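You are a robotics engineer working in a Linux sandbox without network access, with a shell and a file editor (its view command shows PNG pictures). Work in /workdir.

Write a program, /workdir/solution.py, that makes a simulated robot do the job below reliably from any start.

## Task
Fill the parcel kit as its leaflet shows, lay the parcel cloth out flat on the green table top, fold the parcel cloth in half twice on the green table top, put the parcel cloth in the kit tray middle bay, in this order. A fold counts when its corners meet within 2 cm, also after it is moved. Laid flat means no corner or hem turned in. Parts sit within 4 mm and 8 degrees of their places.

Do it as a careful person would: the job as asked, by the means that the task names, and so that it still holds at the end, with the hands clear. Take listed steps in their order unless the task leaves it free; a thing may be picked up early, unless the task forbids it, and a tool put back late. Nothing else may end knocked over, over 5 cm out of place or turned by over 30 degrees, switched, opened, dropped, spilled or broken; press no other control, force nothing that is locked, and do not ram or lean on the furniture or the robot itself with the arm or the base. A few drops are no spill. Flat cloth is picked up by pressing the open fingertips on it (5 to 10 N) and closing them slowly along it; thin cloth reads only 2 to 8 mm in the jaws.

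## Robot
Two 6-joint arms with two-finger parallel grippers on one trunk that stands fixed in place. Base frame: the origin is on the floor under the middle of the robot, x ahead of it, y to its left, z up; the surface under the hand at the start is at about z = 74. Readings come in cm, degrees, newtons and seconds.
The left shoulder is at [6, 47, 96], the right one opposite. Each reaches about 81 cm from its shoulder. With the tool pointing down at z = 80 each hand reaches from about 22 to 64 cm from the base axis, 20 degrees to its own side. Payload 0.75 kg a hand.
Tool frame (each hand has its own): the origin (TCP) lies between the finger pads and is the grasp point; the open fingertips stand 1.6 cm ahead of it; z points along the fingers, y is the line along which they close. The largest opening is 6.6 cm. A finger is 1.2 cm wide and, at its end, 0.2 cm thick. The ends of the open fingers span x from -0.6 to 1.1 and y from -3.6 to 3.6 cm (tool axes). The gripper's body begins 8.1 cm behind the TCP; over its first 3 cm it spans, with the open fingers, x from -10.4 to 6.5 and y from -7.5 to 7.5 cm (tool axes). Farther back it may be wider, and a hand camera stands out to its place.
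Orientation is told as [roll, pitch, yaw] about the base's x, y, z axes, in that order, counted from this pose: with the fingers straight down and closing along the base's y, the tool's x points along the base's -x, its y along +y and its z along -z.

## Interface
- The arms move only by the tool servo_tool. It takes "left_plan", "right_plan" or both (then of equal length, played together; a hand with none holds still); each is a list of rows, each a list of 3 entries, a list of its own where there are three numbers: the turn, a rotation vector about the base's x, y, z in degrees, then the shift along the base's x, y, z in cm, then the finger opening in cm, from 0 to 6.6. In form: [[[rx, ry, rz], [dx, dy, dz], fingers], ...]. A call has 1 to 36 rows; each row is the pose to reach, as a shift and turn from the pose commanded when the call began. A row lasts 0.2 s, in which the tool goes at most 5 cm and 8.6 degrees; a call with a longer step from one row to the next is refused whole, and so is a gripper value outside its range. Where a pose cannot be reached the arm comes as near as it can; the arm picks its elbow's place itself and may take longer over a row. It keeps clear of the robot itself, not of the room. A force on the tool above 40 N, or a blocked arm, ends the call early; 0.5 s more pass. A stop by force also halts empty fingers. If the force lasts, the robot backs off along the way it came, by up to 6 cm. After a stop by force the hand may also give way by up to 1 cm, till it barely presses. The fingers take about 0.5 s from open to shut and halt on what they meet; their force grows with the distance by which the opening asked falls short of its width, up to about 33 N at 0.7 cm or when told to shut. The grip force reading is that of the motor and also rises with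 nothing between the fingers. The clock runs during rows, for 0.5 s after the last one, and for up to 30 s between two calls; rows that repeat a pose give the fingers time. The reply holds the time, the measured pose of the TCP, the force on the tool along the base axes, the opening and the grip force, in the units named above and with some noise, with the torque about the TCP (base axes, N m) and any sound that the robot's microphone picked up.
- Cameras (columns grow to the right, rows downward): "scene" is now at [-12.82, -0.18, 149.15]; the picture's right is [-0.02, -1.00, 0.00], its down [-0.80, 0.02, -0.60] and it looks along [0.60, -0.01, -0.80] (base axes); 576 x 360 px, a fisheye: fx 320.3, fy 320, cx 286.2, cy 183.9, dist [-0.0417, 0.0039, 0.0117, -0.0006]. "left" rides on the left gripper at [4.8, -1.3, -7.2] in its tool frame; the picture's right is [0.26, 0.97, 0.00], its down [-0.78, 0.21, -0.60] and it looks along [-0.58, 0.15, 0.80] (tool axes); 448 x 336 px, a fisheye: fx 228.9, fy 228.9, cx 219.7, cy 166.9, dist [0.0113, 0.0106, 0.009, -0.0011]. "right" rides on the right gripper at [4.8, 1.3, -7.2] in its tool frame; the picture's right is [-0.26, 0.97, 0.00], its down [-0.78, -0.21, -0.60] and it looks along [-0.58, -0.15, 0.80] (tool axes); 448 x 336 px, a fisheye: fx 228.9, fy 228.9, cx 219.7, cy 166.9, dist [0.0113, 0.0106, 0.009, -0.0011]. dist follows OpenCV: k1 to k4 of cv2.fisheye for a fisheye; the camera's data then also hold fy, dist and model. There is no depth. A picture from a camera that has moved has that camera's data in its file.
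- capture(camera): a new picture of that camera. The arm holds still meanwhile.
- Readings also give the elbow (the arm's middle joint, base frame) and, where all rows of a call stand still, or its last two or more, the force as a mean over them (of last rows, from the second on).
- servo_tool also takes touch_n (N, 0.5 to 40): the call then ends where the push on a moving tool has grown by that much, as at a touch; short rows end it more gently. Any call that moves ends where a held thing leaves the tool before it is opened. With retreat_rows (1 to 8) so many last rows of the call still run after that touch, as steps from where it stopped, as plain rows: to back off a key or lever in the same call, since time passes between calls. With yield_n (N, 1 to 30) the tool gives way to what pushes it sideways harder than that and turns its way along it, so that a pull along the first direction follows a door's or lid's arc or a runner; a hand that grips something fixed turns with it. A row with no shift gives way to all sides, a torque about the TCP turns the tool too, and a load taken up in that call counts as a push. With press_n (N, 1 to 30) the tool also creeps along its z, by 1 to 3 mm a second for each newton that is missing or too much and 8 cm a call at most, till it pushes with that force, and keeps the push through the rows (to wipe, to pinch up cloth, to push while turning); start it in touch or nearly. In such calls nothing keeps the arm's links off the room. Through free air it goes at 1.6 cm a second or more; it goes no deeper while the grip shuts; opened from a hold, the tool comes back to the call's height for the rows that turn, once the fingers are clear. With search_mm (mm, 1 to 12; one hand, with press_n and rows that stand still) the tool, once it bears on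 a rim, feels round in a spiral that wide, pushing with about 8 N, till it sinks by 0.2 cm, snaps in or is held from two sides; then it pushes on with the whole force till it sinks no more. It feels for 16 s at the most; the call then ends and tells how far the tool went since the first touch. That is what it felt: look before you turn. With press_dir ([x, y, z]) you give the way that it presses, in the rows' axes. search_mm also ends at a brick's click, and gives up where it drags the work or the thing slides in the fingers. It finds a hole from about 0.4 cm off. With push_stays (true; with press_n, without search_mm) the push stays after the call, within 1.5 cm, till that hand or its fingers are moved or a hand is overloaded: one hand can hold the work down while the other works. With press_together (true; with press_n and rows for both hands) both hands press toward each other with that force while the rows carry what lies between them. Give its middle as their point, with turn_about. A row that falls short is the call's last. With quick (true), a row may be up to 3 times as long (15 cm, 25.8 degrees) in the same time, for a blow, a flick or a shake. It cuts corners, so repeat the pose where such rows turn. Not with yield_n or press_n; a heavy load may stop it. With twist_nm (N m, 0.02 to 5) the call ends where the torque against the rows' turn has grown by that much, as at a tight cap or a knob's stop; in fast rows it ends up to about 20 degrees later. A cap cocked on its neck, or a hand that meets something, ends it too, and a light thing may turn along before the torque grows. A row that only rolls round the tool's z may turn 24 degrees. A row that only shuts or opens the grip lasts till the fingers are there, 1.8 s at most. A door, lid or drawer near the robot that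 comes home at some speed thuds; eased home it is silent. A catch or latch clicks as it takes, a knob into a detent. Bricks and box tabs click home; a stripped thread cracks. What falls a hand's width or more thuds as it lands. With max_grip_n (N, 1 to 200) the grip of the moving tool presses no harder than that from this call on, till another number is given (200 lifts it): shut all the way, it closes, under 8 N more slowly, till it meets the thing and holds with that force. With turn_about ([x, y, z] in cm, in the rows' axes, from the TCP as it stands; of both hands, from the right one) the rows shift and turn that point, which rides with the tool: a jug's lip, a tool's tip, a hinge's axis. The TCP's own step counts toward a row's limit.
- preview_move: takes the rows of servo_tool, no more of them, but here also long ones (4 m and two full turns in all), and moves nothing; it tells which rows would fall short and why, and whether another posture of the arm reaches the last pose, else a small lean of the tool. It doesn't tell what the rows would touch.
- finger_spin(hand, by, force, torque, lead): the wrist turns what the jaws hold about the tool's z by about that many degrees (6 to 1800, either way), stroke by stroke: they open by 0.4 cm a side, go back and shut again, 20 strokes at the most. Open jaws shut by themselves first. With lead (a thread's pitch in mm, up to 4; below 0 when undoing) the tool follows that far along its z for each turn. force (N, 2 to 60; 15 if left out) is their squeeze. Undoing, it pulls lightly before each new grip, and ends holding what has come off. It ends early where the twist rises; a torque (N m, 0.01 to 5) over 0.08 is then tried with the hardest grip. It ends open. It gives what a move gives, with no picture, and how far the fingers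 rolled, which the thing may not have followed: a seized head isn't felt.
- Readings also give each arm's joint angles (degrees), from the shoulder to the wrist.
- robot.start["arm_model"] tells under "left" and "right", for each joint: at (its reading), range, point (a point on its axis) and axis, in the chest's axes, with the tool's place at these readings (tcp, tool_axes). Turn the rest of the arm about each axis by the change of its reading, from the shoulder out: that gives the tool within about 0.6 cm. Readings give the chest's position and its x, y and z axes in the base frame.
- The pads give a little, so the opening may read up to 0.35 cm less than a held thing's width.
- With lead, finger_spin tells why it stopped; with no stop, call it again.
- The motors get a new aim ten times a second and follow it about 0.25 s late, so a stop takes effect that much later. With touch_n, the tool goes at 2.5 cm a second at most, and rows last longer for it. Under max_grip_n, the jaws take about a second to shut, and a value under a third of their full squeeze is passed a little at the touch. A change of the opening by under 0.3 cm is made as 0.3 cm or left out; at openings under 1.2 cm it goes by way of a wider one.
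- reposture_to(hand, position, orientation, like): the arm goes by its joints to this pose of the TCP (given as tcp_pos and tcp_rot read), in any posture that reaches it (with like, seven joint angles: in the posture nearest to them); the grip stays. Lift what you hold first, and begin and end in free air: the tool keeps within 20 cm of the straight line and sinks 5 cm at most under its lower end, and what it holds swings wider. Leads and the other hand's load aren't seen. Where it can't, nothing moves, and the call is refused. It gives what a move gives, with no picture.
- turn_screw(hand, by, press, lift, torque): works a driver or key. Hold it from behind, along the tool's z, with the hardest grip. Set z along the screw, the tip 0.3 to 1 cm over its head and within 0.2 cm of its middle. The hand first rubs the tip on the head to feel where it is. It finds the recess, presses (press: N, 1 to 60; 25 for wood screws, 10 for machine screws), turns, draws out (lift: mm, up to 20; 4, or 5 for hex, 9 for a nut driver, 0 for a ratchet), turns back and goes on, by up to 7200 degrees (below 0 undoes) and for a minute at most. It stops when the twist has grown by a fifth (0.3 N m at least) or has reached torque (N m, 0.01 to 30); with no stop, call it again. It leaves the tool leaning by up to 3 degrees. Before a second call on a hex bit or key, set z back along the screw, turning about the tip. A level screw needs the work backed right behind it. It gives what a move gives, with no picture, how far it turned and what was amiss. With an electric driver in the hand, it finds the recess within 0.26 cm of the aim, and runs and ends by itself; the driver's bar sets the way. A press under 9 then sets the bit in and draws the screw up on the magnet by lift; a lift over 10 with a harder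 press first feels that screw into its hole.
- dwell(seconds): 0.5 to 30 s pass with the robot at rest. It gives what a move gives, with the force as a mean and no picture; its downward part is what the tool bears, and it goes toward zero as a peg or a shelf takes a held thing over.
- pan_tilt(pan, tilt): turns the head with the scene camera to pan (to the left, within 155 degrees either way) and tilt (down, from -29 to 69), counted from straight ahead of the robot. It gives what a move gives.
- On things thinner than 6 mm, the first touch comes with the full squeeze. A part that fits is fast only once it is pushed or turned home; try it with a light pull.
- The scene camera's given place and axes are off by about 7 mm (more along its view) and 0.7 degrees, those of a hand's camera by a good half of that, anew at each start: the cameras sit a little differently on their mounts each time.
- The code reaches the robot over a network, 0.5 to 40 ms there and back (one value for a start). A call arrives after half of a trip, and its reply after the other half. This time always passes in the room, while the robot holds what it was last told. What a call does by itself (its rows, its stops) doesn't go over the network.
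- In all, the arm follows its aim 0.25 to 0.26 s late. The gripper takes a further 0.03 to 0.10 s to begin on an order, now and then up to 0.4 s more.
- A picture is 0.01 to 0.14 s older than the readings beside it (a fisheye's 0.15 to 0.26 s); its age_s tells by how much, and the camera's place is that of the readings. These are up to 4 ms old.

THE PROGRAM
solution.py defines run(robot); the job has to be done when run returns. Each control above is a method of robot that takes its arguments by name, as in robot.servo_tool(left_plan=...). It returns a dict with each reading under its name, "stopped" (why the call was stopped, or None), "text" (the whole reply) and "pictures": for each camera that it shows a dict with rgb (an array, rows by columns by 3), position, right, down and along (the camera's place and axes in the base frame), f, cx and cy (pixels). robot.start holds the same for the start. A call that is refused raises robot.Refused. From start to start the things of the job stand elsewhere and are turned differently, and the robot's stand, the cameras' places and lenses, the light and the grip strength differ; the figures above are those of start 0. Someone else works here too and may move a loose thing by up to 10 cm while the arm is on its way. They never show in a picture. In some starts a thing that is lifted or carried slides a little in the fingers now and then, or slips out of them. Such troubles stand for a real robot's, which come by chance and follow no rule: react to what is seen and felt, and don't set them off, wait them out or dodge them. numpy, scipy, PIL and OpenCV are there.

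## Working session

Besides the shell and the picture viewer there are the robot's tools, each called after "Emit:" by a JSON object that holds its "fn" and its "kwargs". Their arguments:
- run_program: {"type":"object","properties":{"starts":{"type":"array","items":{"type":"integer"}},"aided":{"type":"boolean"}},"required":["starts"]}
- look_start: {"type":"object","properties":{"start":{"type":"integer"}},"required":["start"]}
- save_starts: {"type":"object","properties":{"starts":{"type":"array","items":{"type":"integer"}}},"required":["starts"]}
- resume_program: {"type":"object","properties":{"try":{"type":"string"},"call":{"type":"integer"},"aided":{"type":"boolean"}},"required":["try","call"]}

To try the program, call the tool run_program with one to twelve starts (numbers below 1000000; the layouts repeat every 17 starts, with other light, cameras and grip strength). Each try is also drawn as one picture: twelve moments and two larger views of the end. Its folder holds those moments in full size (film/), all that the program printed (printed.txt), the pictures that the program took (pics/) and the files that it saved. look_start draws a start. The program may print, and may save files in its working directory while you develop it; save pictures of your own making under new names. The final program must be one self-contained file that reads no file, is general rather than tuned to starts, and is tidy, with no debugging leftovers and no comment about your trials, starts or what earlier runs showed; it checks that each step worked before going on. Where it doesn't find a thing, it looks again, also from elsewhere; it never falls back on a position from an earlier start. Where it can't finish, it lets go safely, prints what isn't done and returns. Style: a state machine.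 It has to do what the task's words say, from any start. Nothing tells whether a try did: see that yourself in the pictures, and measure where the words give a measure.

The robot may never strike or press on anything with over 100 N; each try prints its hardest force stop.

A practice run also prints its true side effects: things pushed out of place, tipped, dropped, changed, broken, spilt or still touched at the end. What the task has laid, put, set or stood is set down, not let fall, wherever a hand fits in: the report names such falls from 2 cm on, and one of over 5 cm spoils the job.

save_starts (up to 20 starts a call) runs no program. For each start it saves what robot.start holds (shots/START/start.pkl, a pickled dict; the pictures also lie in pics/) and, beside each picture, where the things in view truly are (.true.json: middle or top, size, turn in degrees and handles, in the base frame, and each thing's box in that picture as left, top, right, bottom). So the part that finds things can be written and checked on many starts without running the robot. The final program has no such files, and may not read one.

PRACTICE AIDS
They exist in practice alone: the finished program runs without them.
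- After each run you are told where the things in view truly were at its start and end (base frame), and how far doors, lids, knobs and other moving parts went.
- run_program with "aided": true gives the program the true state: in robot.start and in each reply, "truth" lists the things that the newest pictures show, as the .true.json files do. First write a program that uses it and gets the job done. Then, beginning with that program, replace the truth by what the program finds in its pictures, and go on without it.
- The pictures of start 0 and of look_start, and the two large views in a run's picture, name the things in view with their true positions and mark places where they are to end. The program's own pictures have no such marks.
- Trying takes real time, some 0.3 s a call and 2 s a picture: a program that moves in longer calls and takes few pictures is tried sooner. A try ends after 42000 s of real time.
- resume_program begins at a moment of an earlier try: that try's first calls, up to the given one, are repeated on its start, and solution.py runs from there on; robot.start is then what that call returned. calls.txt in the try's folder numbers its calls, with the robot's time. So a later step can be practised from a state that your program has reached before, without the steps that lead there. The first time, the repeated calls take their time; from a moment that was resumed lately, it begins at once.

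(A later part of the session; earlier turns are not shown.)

```bash
cd /workdir && sed -n 330,630p src/h_cloth.py; sed -n 548,575p src/f_kit.py
```

```text
                        for arm, side in sides.items() if smoothing}
            plan = hands.onward({arm: [*(way + span / 2 * side), *([landings[arm]] if smoothing else [])]
                                 for arm, side in sides.items()})
            if plan:
                break
        log('lay', span, sense, near, length, smoothing, back, aside, plan and list(plan[-1].values()))  # DBG
        if landings:
            hands.lay(landings, plan)
        else:
            hands.carry(plan)
            hands.release(rig.arms)
        self.tail, self.pinched = sense * X, end + np.outer((0.5, -0.5), span * Y)
        self.spans.append(span)
        self.expect(middle, X * depth, Y * max(span + 6, 34))

    def fetch(self):
        """Brings the cloth within reach of both hands, or shakes it up, by taking it with one."""
        hands, options = self.hands, []
        middle, shake = self.outline.middle, self.rounds % 8 == 0
        for corner, arm in itertools.product(self.outline.corners()[:7], self.rig.arms):
            grab = self.corner_grab(corner)
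            lead = unit(on_table((36, 3)) - middle)
            end = on_table((36, 3), 1) + 9 * lead
            grab.stops = [grab.point + 6 * Z, *([on_table((33, 3 - 8 * arm.sign), 44)] * shake), end + 6 * Z, end]
            grab.spins = np.zeros(len(grab.stops))
            options.append((hands.ease(arm, grab) / 3 - 3 * unit(corner.point - middle) @ lead - corner.score, arm, grab))
        for _, arm, grab in sorted(options, key=lambda entry: entry[0])[:6]:
            plan = hands.plan({arm: grab})[1]
            if plan:
                log('fetch', arm.name, grab.point, grab.stops[-1])  # DBG
                self.approach({arm: grab}, plan[0])
                hands.take({arm: grab}, plan[0])
                self.finder.cloth.T = self.tail = None
                hands.carry(plan[1:], 2.5)
                hands.release([arm])
                return "inspect"
        raise Retry("no hand reaches the cloth")

    def put_down(self):
        """After a mishap: lowers what the hands still hold onto the middle of the table, and frees them."""
        rig, hands = self.rig, self.hands
        arms, self.expected = hands.holding, None
        for arm in rig.arms:
            if arm not in arms:
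                rig.fingers({arm: max(arm.width, 3.0)})
                rig.rise(arm)
        if len(arms) == 1:
            rig.park(rig.other(arms[0]))
        tips = np.array([apply(arm.tcp, PAD) for arm in arms])
        if arms and (tips[:, 2].max() > TABLE + 4 or tips[:, 1].max() < self.wall):
            middle, height = tips.mean(0), tips[:, 2].max() - TABLE
            offsets = (tips - middle) * (1, 1, 0)
            offsets *= 15 / max(15, norm(offsets[0]))
            lifts = [on_table(middle, 36), on_table((38, 2), 36)] * int(middle[1] < self.wall + 5)
            for x, y in ((29, 6), (33, 9), (27, 0), (36, 3)):
                way = np.array((lifts or [on_table((42, y), min(height, 36))])
                               + [on_table((x + 7, y), min(height, 36) / 2 + 1), on_table((x, y), 1)])
                plan = hands.onward({arm: way + offset for arm, offset in zip(arms, offsets)})
                if plan:
                    hands.carry(plan)
                    break
            self.tail = None
        if arms:
            hands.release(arms)

    # ------------------------------------------------------------ folding

    def crease_grabs(self, ends, way, lift):
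        """The grabs that lift the cloth by the crease between its ends, and take the crease's middle along a way."""
        ends = ends + np.outer((0.3, -0.35), np.cross(unit(ends[0] - ends[1]), Z))
        across, grabs = unit(ends[0] - ends[1]), {}
        swivel, half = wrap(90 - heading(across)), norm(ends[0] - ends[1]) / 2 - 2.6
        for arm, sense in zip(self.rig.arms, (1, -1)):
            grab = grabs[arm] = Grab(ends.mean(0) + sense * half * across, heading(across) + 90, 4.5)
            middle = ends.mean(0) + lift * Z
            grab.stops = np.vstack([middle + sense * half * across, (middle + way[0]) / 2 + sense * half * turn(2, swivel / 2) @ across,
                                    way + sense * half * Y])
            grab.spins, grab.force = swivel * np.r_[0, 0.5, np.ones(len(way))], 6.5
        return grabs

    def fold(self):
        """Pinches the cloth at both ends of the crease, lifts it so that it hangs double, and lays it down trailing."""
        hands, quad, hang = self.hands, self.outline.quad(), SHORT / 2 - 2.2
        middles = (quad + np.roll(quad, -1, 0)) / 2
        ends = max((middles[::2], middles[1::2]), key=lambda ends: norm(ends[0] - ends[1]))
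        for x, y in itertools.product((0, 1.5, -1.5), (13.5, 11.5)):
            tips = on_table((max(29.5, self.finder.front + 6.5) + x, y))
            grabs = self.crease_grabs(ends[np.argsort(-ends[:, 1])], grazing(tips, hang, tips[0] - 20.5), hang + 5.5)
            cost, plan = hands.plan(grabs)
            log('fold way', ends[:, :2].round(1).tolist(), tips[:2], cost)  # DBG
            if plan:
                break
        else:
            print("the hands do not reach the crease")
            self.remedies.append("pull" if self.remedies[-2:] != ["pull"] * 2 else "spread")
            return self.remedies[-1]
        self.approach(grabs, plan[0])
        dbg.status('before fold')  # DBG
        hands.take(grabs, plan[0])
        dbg.quick(self, 'f-taken')  # DBG
        self.finder.cloth.T = self.tail = None
        hands.carry(plan[1:4], 2.0)
        self.rig.call("dwell", seconds=0.5)
        dbg.quick(self, 'f-hanging')  # DBG
        hands.carry(plan[4:6], 1.5)
        dbg.quick(self, 'f-grazed')  # DBG
        hands.carry(plan[6:], 1.5)
        dbg.quick(self, 'f-landed')  # DBG
        hands.loosen(grabs, 3.0, 0.1 * Z, 2.5 * (X + Z))
        dbg.quick(self, 'f-released')  # DBG
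        self.expect(tips + SHORT / 4 * X, SHORT / 2 * X, LONG * Y)
        self.folds = 1
        return "inspect"

    def fold_over(self):
        """Lifts the strip's right end with both hands, draws its left end near, and turns the one over onto the other."""
        rig, hands, quad = self.rig, self.hands, self.outline.quad()
        start, end = (row[np.argsort(row[:, 0])] for row in np.split(quad[np.argsort(quad[:, 1])], 2))
        along = unit(end[1] - start[1])
        across = np.cross(along, Z)
        ears = {rig.left: Ear(start[0], along, across), rig.right: Ear(start[1], along, -across)}
        grabs = {rig.left: Shove(ears[rig.left], (-0.6, 2.2), 4.4, 2 * PLY, (0.29, OPEN)),
                 rig.right: Shove(ears[rig.right], (-0.6, 1.4), 4.4, 2 * PLY)}
        arc = np.array([(-22.5, 22), (-18.5, 19), (-9, 13), (-3, 5.5), (0, 1.5)]) @ (along, Z)
        for y in max(5, self.wall + 24.5) + np.array([0, 1.5, -1.5]):
            move = (y - start[0, 1] - 3.8) * along
            way = np.vstack([3 * along + 6 * Z, move + arc])
            for grab in grabs.values():
                grab.stops, grab.spins = grab.point + grab.draw + way, np.zeros(len(way))
            cost, plan = hands.plan(grabs)
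            log('fold over way', start[:, :2].round(1).tolist(), y, cost, plan and list(plan[0].values()))  # DBG
            if plan:
                break
        else:
            print("the hands do not reach the end of the folded cloth")
            self.folds = 0
            return "spread"
        views = self.approach(grabs, plan[0])
        poses = {arm: shifted(T, self.locate(ears[arm], 2.5, [views[arm]])) for arm, T in plan[0].items()}
        dbg.quick(self, 'before')  # DBG
        hands.take(grabs, poses)
        dbg.quick(self, 'taken', rig.left)  # DBG
        self.finder.cloth.T = None
        pads = {arm: on_table(apply(arm.tcp, PAD)) for arm in grabs}
        tail = Ear(start[0] + move + 6 * along, -along, across)
        length = (pads[rig.left] - ears[rig.left].tip) @ along

        def onto_tail(stops):
            shift = tail.tip - ears[rig.left].tip + 0.15 * across - 2 * length * along
            return hands.onward({arm: pad + shift + stops for arm, pad in pads.items()})

        hands.carry(hands.onward({arm: pad + way[:2] for arm, pad in pads.items()}) or plan[1:3], 2.2)
        self.locate(tail, 7, (self.picture(arm) for arm in (None, rig.left)))
        dbg.quick(self, 'drawn', None, tail.tip); log('ear', length, pads[rig.left] - ears[rig.left].tip)  # DBG
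        hands.carry(onto_tail(arc[1:-1] + 0.5 * along) or plan[3:-1], 2.2)
        self.locate(tail, 4, [self.picture(rig.left)])
        dbg.quick(self, 'aim', None, tail.tip)  # DBG
        hands.carry(onto_tail(np.outer((3, 1.5), Z)) or plan[-1:], 1.0)
        self.expect(tail.tip - LONG / 4 * along + SHORT / 4 * across, LONG / 2 * along, SHORT / 2 * across)
        self.folds, self.closed = 2, -along
        hands.loosen(grabs, 2.4, 1.2 * along, along + 3 * Z)
        dbg.quick(self, 'folded', rig.left)  # DBG
        rig.slide(rig.right, shifted(rig.right.tcp, 4 * Z - 14 * Y))
        for margin in (norm(start[1] - start[0]) - 1.9, 1.9):
            shove = Shove(Ear(tail.tip + 4 * PLY * Z, -along, across), (-0.35, margin), OPEN, -0.23)
            plan = hands.onward({rig.left: [shove]})
            log('wipe', margin, plan and list(plan[0].values()))  # DBG
            if plan:
                hands.wipe(rig.left, shove, plan[0][rig.left])
                dbg.quick(self, 'wiped')  # DBG
        return "inspect"

    # ------------------------------------------------------------ stowing

    def packet(self):
        """The packet's corners, the middle of its closed edge, and the direction in which that edge faces."""
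        quad = self.outline.quad()
        middles = (quad + np.roll(quad, -1, 0)) / 2
        k = (unit(middles - quad.mean(0)) @ self.closed).argmax()
        self.closed = unit(middles[k] - middles[k - 2])
        return quad, middles[k], self.closed

    def bay(self):
        """The middle of the tray on the table, and the direction along its bays towards the robot."""
        T = self.finder.tray.T
        return on_table(pos(T)), -np.sign(T[0, 0]) * T[:3, 0]

    def lane(self, quad, goal, swivel):
        """The places of the packet's middle, and its turns, on a smooth way to the goal between tray and leaflet."""
        tray, leaflet, middle = self.finder.tray, self.finder.leaflet, quad.mean(0)
        rim = np.vstack(np.linspace(quad, np.roll(quad, 1, 0), 9)) - middle
        gate = (apply(tray.T, TRAY.half) + apply(leaflet.T, -LEAFLET.WIDTH / 2 * Y)) / 2
        marks = np.array([middle, *[gate, on_table((goal[0], self.wall))] * int(middle[1] > self.wall), goal])
        arcs = np.r_[0, np.cumsum(norm(np.diff(marks[:, :2], axis=0)))]
        shares = np.linspace(0, 1, 3 + 2 * int(arcs[-1] / 8))
        way = np.array([*(np.interp(shares * arcs[-1], arcs, marks[:, k]) for k in (0, 1)), swivel * shares]).T

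        def misfit(inner):
            way[1:-1] = inner.reshape(-1, 3)
            swept, steps = apply(pose(on_table(way, 1), turn(2, way[:, 2])), rim), np.diff(way, axis=0) * (1, 1, 0.2)
            gaps = np.minimum(box_distance(apply(inv(tray.T), swept)[..., :2], TRAY.half[:2]), leaflet.distance(swept))
            return np.r_[0.4 * steps.ravel(), np.diff(steps, axis=0).ravel(), np.maximum(3.5 - gaps, 0).ravel()]

        misfit(least_squares(misfit, way[1:-1].flatten(), max_nfev=30).x)
        gap = 3.5 - misfit(way[1:-1].copy())[6 * len(way) - 9:].max()  # DBG
        dbg.V['gap'] = gap  # DBG
        return on_table(way[::2]), way[::2, 2]

    def slide(self):
        """Slides the packet round the tray to behind its far wall, turning its closed edge towards the middle bay."""
        hands, arm = self.hands, self.rig.right
        (quad, edge, closed), (centre, inward) = self.packet(), self.bay()
        middle, swivel = quad.mean(0), wrap(heading(inward) - heading(closed))
        goal = centre - (16.4 + norm(edge - middle)) * inward
        way, spins = self.lane(quad, goal, swivel)
        grab = Grab.skid(way + turn(2, spins) @ (2.2 * np.cross(Z, closed)), heading(closed) + 90 + spins, 6.0)
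        cost, plan = hands.plan({arm: grab})
        log('slide way', middle[:2], swivel, 'gap', dbg.V['gap'], np.c_[way[:, :2], spins].round(0).tolist(), cost)  # DBG
        if not plan:
            raise Retry("the right hand cannot slide the packet")
        self.approach({arm: grab}, plan[0])
        dbg.quick(self, 'before slide')  # DBG
        hands.drag(plan, 7)
        dbg.quick(self, 'slid')  # DBG
        self.closed, self.slides = inward, self.slides + 1
        self.expect(goal, LONG / 2 * inward, SHORT / 2 * np.cross(Z, inward))
        return "inspect"

    def stow(self):
        """Pinches the packet's closed edge, and tows it over the far wall into the middle bay."""
        rig, hands, finder, arm = self.rig, self.hands, self.finder, self.rig.right
        finder.follow(finder.tray, rig.picture())
        (quad, edge, closed), (centre, inward) = self.packet(), self.bay()
        side, swivel = np.cross(Z, inward), wrap(heading(inward) - heading(closed))
        beyond, aside = (centre - edge) @ inward, (quad.mean(0) - centre) @ side
        log('packet', beyond, aside, swivel)  # DBG
        if abs(beyond - 17.4) > 2.2 + self.slides / 4 or max(abs(aside), abs(swivel) / 7) > 1 + self.slides / 2:
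            return "slide"
        depth = 4.1
        grab = Shove(Ear(edge, -closed, np.cross(Z, closed)), (-0.9, 0), depth + 0.9, 4 * PLY)
        way = np.array([(-13, 9), (-7, 10.5), (-1, 9.5), (4, 5), (11.15 - depth, 1.8)]) @ (inward, Z)
        grab.stops = np.vstack([grab.point + grab.draw + 1.5 * inward + 6 * Z, centre + way])
        grab.spins = swivel * np.r_[0, np.ones(len(way))]
        cost, plan = hands.plan({arm: grab})
        log('stow way', edge[:2], cost, plan and [plan[0][arm], plan[-1][arm]])  # DBG
        if not plan:
            raise Retry("the right hand cannot tow the packet into the tray")
        self.approach({arm: grab}, plan[0])
        dbg.quick(self, 's-before')  # DBG
        hands.take({arm: grab}, plan[0])
        dbg.quick(self, 's-taken', arm)  # DBG
        finder.cloth.T = None
        hands.carry(plan[1:3], 1.5)
        dbg.scene(self, 's-raised')  # DBG
        hands.carry(plan[3:5], 1.5)
        dbg.scene(self, 's-half')  # DBG
        hands.carry(plan[5:], 1.5)
        dbg.quick(self, 's-landed', arm)  # DBG
        hands.loosen([arm], 3.0, 1.2 * inward + 0.3 * Z, 3.5 * Z)
        dbg.quick(self, 's-opened')  # DBG
        return "square"

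    def square(self):
        """Smooths the packet towards its hems, and nudges them against the bay's far wall."""
        hands, arm, (centre, inward) = self.hands, self.rig.right, self.bay()
        top, side = centre + (3 + TRAY.FLOOR + 4 * PLY) * Z, np.cross(inward, Z)
        for place in np.array([(1.8, 1.5), (-2.6, 3.5), (-7, 5.2)]) @ (inward, side):
            if not dbg.V.get('wipes'): break  # DBG
            shove = Shove(Ear(top + place, inward, side), (0, 0), OPEN, -0.23)
            plan = hands.onward({arm: [shove]})
            log('bay wipe', plan and list(plan[0].values()))  # DBG
            if plan:
                hands.wipe(arm, shove, plan[0][arm])
                dbg.quick(self, 'b-wiped')  # DBG
        for way in ([(-4.6, 3), (-8.2, 3)], [(-8.2, 2.5), (-8.2, 5.1)]):
            grab = Grab.skid(top + np.array(way) @ (inward, side), np.full(2, heading(inward)), 1.5, 15)
            plan = hands.onward({arm: [grab, *grab.stops]})
            log('jog', plan and [p[arm] for p in plan])  # DBG
            if plan:
                self.rig.glide({arm: [shifted(plan[0][arm], 3.5 * Z)]}, 1.5, openings={arm: grab.opening})
                hands.drag(plan, 6)
                dbg.quick(self, 'b-jogged', arm)  # DBG
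        return "check"

    def check(self):
        """Looks whether the packet lies in the middle bay, inside its walls."""
        rig, tray = self.rig, self.finder.tray
        floor = apply(tray.T, mesh(np.linspace(-7, 7, 15), np.linspace(-5, 5, 11), [TRAY.FLOOR + 1]))
        walls = apply(tray.T, TRAY.lines[np.abs(TRAY.lines[:, 1]) < 10, :3])
        rig.right.grip = OPEN
        goal = rig.viewpoint(rig.right, pos(tray.T), 28, pitches=(-30, -15, -45, 0), points=walls)
        if goal is not None:
            rig.go(rig.right, goal)
        view = rig.picture(rig.right)
        filled, covered = ((sample(view.share("cloth", "white", "tinted"), view.pixel(points)) > 0.5)[view.sees(points)]
                           for points in (floor, walls))
        log('check', filled.sum(), len(filled), covered.sum(), len(covered)); dbg.view(self, view, 'check'); dbg.quick(self, 'stowed')  # DBG
        if filled.sum() < 0.4 * len(filled) + 1:
            raise Retry("the packet is not in the middle bay")
        self.stage = len(self.DUTIES)
        return "finish"
        if isinstance(shape, Block):
            found = self.finder.find_block(thing, view, 3)
            log('shows', found, thing.T, self.slot.T); snap('shows', view, [(shape, thing.T)])  # DBG
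            return found and thing.T[2, 2] > 0.9995 and norm((pos(thing.T) - pos(self.slot.T)) * (1, 1, 3)) < 1.5
        value = shape.score(view, pos(thing.T)[None], thing.T[None, :3, 2])[0][0]
        log('shows', shape.name, value, Fit([view], shape, thing.T, (1, 1, 3, 0.15, 0.15, 0.1), (5, 3, 2)).quality); snap('shows', view, [(shape, thing.T)])  # DBG
        return value > 0.2

    def check_slot(self):
        """Looks whether a thing that was lost at the next slot sits in it after all."""
        rig, slot, finder = self.rig, self.slot, self.finder
        thing = next((t for t in finder.loose(rig.things) if t.shape is slot.shape
                      and (t.T is None or isinstance(t.shape, Block))), None)
        last = None if thing is None else finder.trace if thing.T is None else pos(thing.T)
        if last is not None and norm((last - pos(slot.T))[:2]) < 3:
            for pitch in (0, 25):
                goal = rig.viewpoint(rig.right, pos(slot.T) + 4 * Z, 22, pitches=(pitch, pitch - 10))
                if goal is not None and not slot.thing:
                    rig.go(rig.right, goal)
                    thing.T = slot.T
                    if self.shows(thing, rig.picture(rig.right)):
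                        thing.placed, slot.thing = True, thing
                    elif isinstance(thing.shape, Part):
                        thing.T = None
                    elif thing.T[2, 2] < 0.999:
                        return
```

```bash
cd /workdir && cat src/e_outline.py
```

```text
# ---------------------------------------------------------------- seeing the cloth

LONG, SHORT = 41.5, 29.1


class Corner:
    """A tip of the cloth's outline, the heading into the cloth there, and how like a free corner it is."""

    def __init__(self, point, inward, score, index):
        self.point, self.inward, self.score, self.index = on_table(point), inward, score, index


class Outline:
    """What some views show of the cloth on the table, or of its part about a spot."""

    STEP = 0.2

    def __init__(self, views, front, spot=None, right=-48):
        low, high = ((0, right), (front + 60, 40)) if spot is None else (spot[:2] - 10, spot[:2] + 10)
        chart = self.chart = Chart((max(low[0], front + 0.3), low[1]), high, self.STEP)
        total, weights = 0, 1e-6
        for view in views:
            values, seen = chart.draw(view, view.covered(), TABLE + 0.15)
            weight = seen * (view.lens[0] / norm(on_table(chart.xy) - view.eye)) ** 2 * (4 - 3 * values)
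            total, weights = total + weight * values, weights + weight
        self.values, self.seen = np.float32(total / weights), np.uint8(weights > 1e-3)
        if low[0] < front + 0.3 and len(self.values) > 8:
            self.values[:7] = np.minimum(self.values[:7], cv2.dilate(self.values[7:8], np.ones((1, 9))))
        self.mask = largest(cv2.morphologyEx(np.uint8(self.values > 0.5), cv2.MORPH_OPEN, np.ones((3, 3))), 3)
        self.area = self.mask.sum() * self.STEP ** 2
        if self.area < (25 if spot is None else 5):
            raise Retry("the cloth is not in view")
        cells = cv2.findContours(np.uint8(self.mask), cv2.RETR_EXTERNAL, cv2.CHAIN_APPROX_NONE)[0][0][:, 0, ::-1]
        rim = chart.place(np.vstack([cells, cells[:1]]))
        arcs = np.r_[0, np.cumsum(norm(np.diff(rim, axis=0)))]
        rim = np.stack([np.interp(np.arange(0, arcs[-1], self.STEP), arcs, column) for column in rim.T], -1)
        self.rim = sum(np.roll(rim, k, 0) for k in (-1, 0, 1)) / 3
        self.sure = self.at(cv2.erode(self.seen, np.ones((5, 5)), borderValue=0), self.rim) > 0
        self.middle = on_table(chart.xy[self.mask].mean(0))

    def at(self, image, points):
        return sample(image, self.chart.cell(points)[..., ::-1])

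    def corners(self):
        """The tips of the outline, the likeliest corners first."""
        rim, count = self.rim, len(self.rim)
        sides, bows, straights, gaps = [], [], [], []
        for sense in (1, -1):
            arcs = rim[(np.arange(count)[:, None] + sense * np.arange(4, 50)) % count]
            side = unit(arcs[:, 12:17].mean(1) - arcs[:, :3].mean(1))
            across = side[:, ::-1] * (1, -1)
            offsets = np.abs(((arcs - arcs[:, :3].mean(1)[:, None]) * across[:, None]).sum(-1))
            sides.append(side)
            bows.append(offsets[:, :18].max(1))
            straights.append(np.cumprod(offsets < 0.3 + 0.015 * np.arange(46), 1).mean(1))
            gaps.append(((rim - arcs[:, :3].mean(1)) * across).sum(-1))
        angles = np.degrees(np.arccos(np.clip((sides[0] * sides[1]).sum(-1), -1, 1)))
        inward = unit(sides[0] + sides[1])
        scores = (np.exp(-0.5 * ((angles - 88) / 16) ** 2) / (1 + (np.hypot(*bows) / 0.45) ** 2)
                  / (1 + (np.hypot(*gaps) / 0.35) ** 2) * (0.3 + 0.7 * np.sqrt(straights[0] * straights[1])))
        scores = np.maximum(scores * (0.12 + 0.88 * self.sure), 0.04 * (1 - angles / 160))
        scores *= self.at(np.uint8(self.mask), rim + 1.5 * inward) > 0
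        corners = []
        while scores.max() > 0.005:
            k = scores.argmax()
            corners.append(Corner(rim[k] - 0.15 * inward[k], heading(inward[k]), scores[k], k))
            scores[norm(rim - rim[k]) < 3] = 0
        return corners

    def frame(self):
        """The four places along the rim, anticlockwise from the start of a long hem, that best suit the cloth's corners.

        Gives what speaks against them, their indices and their scores as corners.
        """
        scores = np.zeros(len(self.rim))
        for corner in self.corners():
            scores[corner.index] = corner.score
        indices = np.flatnonzero((scores > 0) | (np.arange(len(scores)) % 15 == 0))
        arcs = (indices - indices[:, None]) % len(self.rim) * self.STEP
        chords = norm(self.rim[indices] - self.rim[indices, None])
        long, short = (np.maximum(arcs - hem - over, 0) / 1.5 + np.maximum(hem - 2.5 - arcs, 0) / pleats
                       + 2 * np.maximum(chords - hem - 1.5, 0) - 0.8 * np.log(scores[indices] + 0.03)
                       for hem, over, pleats in ((LONG, 2, 4), (SHORT, 0.5, 12)))
        halves = np.where((0 < arcs[..., None]) & (arcs[..., None] < arcs[:, None]), long[..., None] + short, np.inf)
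        costs = halves.min(1) + halves.min(1).T
        a, c = np.unravel_index(costs.argmin(), costs.shape)
        four = indices[[a, halves[a, :, c].argmin(), c, halves[c, :, a].argmin()]]
        return costs.min(), four, scores[four]

    def foothold(self, index, inset):
        """The point nearest to a place on the rim that lies so far inside the outline."""
        depths = cv2.distanceTransform(np.pad(np.uint8(self.mask), 1), cv2.DIST_L2, 5)[1:-1, 1:-1] * self.STEP
        points = self.chart.xy[depths >= min(inset + self.STEP / 2, depths.max())]
        return on_table(points[norm(points - self.rim[index % len(self.rim)]).argmin()])

    def border(self, a, b, shares, reach):
        """How far the border lies to the right of the line from a to b, at these shares of it; nan where unseen."""
        steps = np.linspace(-reach, reach, 81)
        points = (a + shares[:, None] * (b - a))[:, None] + steps[:, None] * np.cross(unit(b - a), Z)
        values = self.at(self.values, points)
        inside = np.minimum.accumulate(np.maximum.accumulate(values[:, ::-1], 1)[:, ::-1], 1)
        known = (self.at(self.seen, points) > 0).all(1) & (inside[:, 0] > 0.9) & (inside[:, -1] < 0.1)
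        return np.where(known, reach * (2 * inside.mean(1) - 1), np.nan)

    def between(self, a, b):
        """The share of the rim that lies between two points on it, the shorter way round."""
        share = abs(norm(self.rim - a[:2]).argmin() - norm(self.rim - b[:2]).argmin()) / len(self.rim)
        return min(share, 1 - share)

    def quad(self):
        """The corners, anticlockwise, at which the outline's four straight sides meet."""
        corners = on_table(cv2.boxPoints(cv2.minAreaRect(np.float32(self.rim))))
        corners = corners[np.argsort(heading(corners - corners.mean(0)))]
        shares = np.linspace(0.12, 0.88, 30)
        for reach in (2.0, 0.8):
            lines = []
            for a, b in zip(corners, np.roll(corners, -1, 0)):
                ends = straight(shares, self.border(a, b, shares, reach))
                a, b = np.array([a, b]) + np.nan_to_num(ends)[:, None] * np.cross(unit(b - a), Z)
                lines.append(np.cross([*a[:2], 1], [*b[:2], 1]))
            meets = np.cross(np.roll(lines, 1, 0), lines)
            corners = on_table(meets[:, :2] / meets[:, 2:])
        return corners

    def chamfers(self, quad):
        """How much is missing of each of these corners, along its diagonal."""
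        return ((on_table(self.rim)[:, None] - quad) * bisectors(quad)).sum(-1).min(0)

    def fault(self, size, over, under, bow, chamfer=np.inf):
        """What keeps the outline from being a rectangle of this size, within these margins; None if nothing."""
        quad, rim = self.quad(), self.rim[self.sure]
        sides, chamfers = norm(np.roll(quad, -1, 0) - quad), self.chamfers(quad)
        misses = sides - np.tile(sorted(size, reverse=bool(sides[0] > sides[1])), 2)
        depths = np.array([cv2.pointPolygonTest(np.float32(quad[:, :2]), point, True) for point in rim.tolist()])
        clear = (norm(rim[:, None] - quad[:, :2]) > np.clip(2 * chamfers, 4, 12)).all(1)
        log('shape', sides, 'area', self.area / np.prod(size), 'depths', depths.min(initial=0), depths[clear].max(initial=0), 'chamfers', chamfers, 'sure', self.sure.mean())  # DBG
        if not -under <= misses.min() <= misses.max() <= over:
            return f"it measures {sides[::2].mean():.1f} by {sides[1::2].mean():.1f} cm"
        if max(-depths.min(initial=0), depths[clear].max(initial=0)) > bow:
            return "a side is not straight"
        return "a corner is turned in" if chamfers.max() > chamfer else None


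def bisectors(quad):
    """The directions that lead inward from its corners."""
    return unit(unit(np.roll(quad, 1, 0) - quad) + unit(np.roll(quad, -1, 0) - quad))


def straight(shares, values):
    """The values at shares 0 and 1 of a straight line through the known values, outliers left aside."""
    known = np.isfinite(values)
    if known.sum() < 4:
        return np.full(2, np.nan)
    factors, values = np.stack([1 - shares, shares], -1)[known], values[known]
    ends = np.full(2, np.median(values))
    for scale in (0.6, 0.3, 0.2, 0.2):
        weights = 1 / (1 + ((values - factors @ ends) / scale) ** 2)
        ends = np.linalg.solve(factors.T * weights @ factors + 0.02 * np.array([[1, -1], [-1, 1]]), factors.T @ (weights * values))
    return ends

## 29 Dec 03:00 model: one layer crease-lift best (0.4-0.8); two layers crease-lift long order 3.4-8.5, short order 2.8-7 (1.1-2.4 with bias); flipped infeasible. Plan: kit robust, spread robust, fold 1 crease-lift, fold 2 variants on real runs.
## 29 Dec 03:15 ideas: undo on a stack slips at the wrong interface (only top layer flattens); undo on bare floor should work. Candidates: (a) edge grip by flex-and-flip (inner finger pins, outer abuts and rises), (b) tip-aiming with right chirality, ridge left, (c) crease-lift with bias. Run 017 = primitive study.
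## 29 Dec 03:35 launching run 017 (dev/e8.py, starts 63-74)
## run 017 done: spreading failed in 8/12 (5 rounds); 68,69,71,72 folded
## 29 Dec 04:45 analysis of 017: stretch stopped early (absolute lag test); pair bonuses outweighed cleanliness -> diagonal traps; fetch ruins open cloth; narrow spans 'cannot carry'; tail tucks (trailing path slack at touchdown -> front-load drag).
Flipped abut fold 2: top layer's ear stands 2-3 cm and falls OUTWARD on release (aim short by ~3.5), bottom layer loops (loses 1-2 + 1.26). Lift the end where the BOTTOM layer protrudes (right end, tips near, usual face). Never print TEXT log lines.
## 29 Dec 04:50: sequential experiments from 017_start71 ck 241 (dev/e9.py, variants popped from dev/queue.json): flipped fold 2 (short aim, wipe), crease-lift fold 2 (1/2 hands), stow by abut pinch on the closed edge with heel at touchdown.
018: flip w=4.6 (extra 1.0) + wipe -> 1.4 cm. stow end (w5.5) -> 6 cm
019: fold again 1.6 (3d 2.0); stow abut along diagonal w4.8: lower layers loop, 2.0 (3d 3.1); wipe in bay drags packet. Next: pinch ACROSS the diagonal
020: fold 1.6 (3d 1.7) w/ wipe 5.0; stow ACROSS diagonal (d3.8, w6.4): 3 layers stay within 1.3, bottom layer slipped out of the jaws while hanging.
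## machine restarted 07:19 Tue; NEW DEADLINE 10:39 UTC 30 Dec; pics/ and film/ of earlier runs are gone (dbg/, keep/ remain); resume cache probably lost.
```

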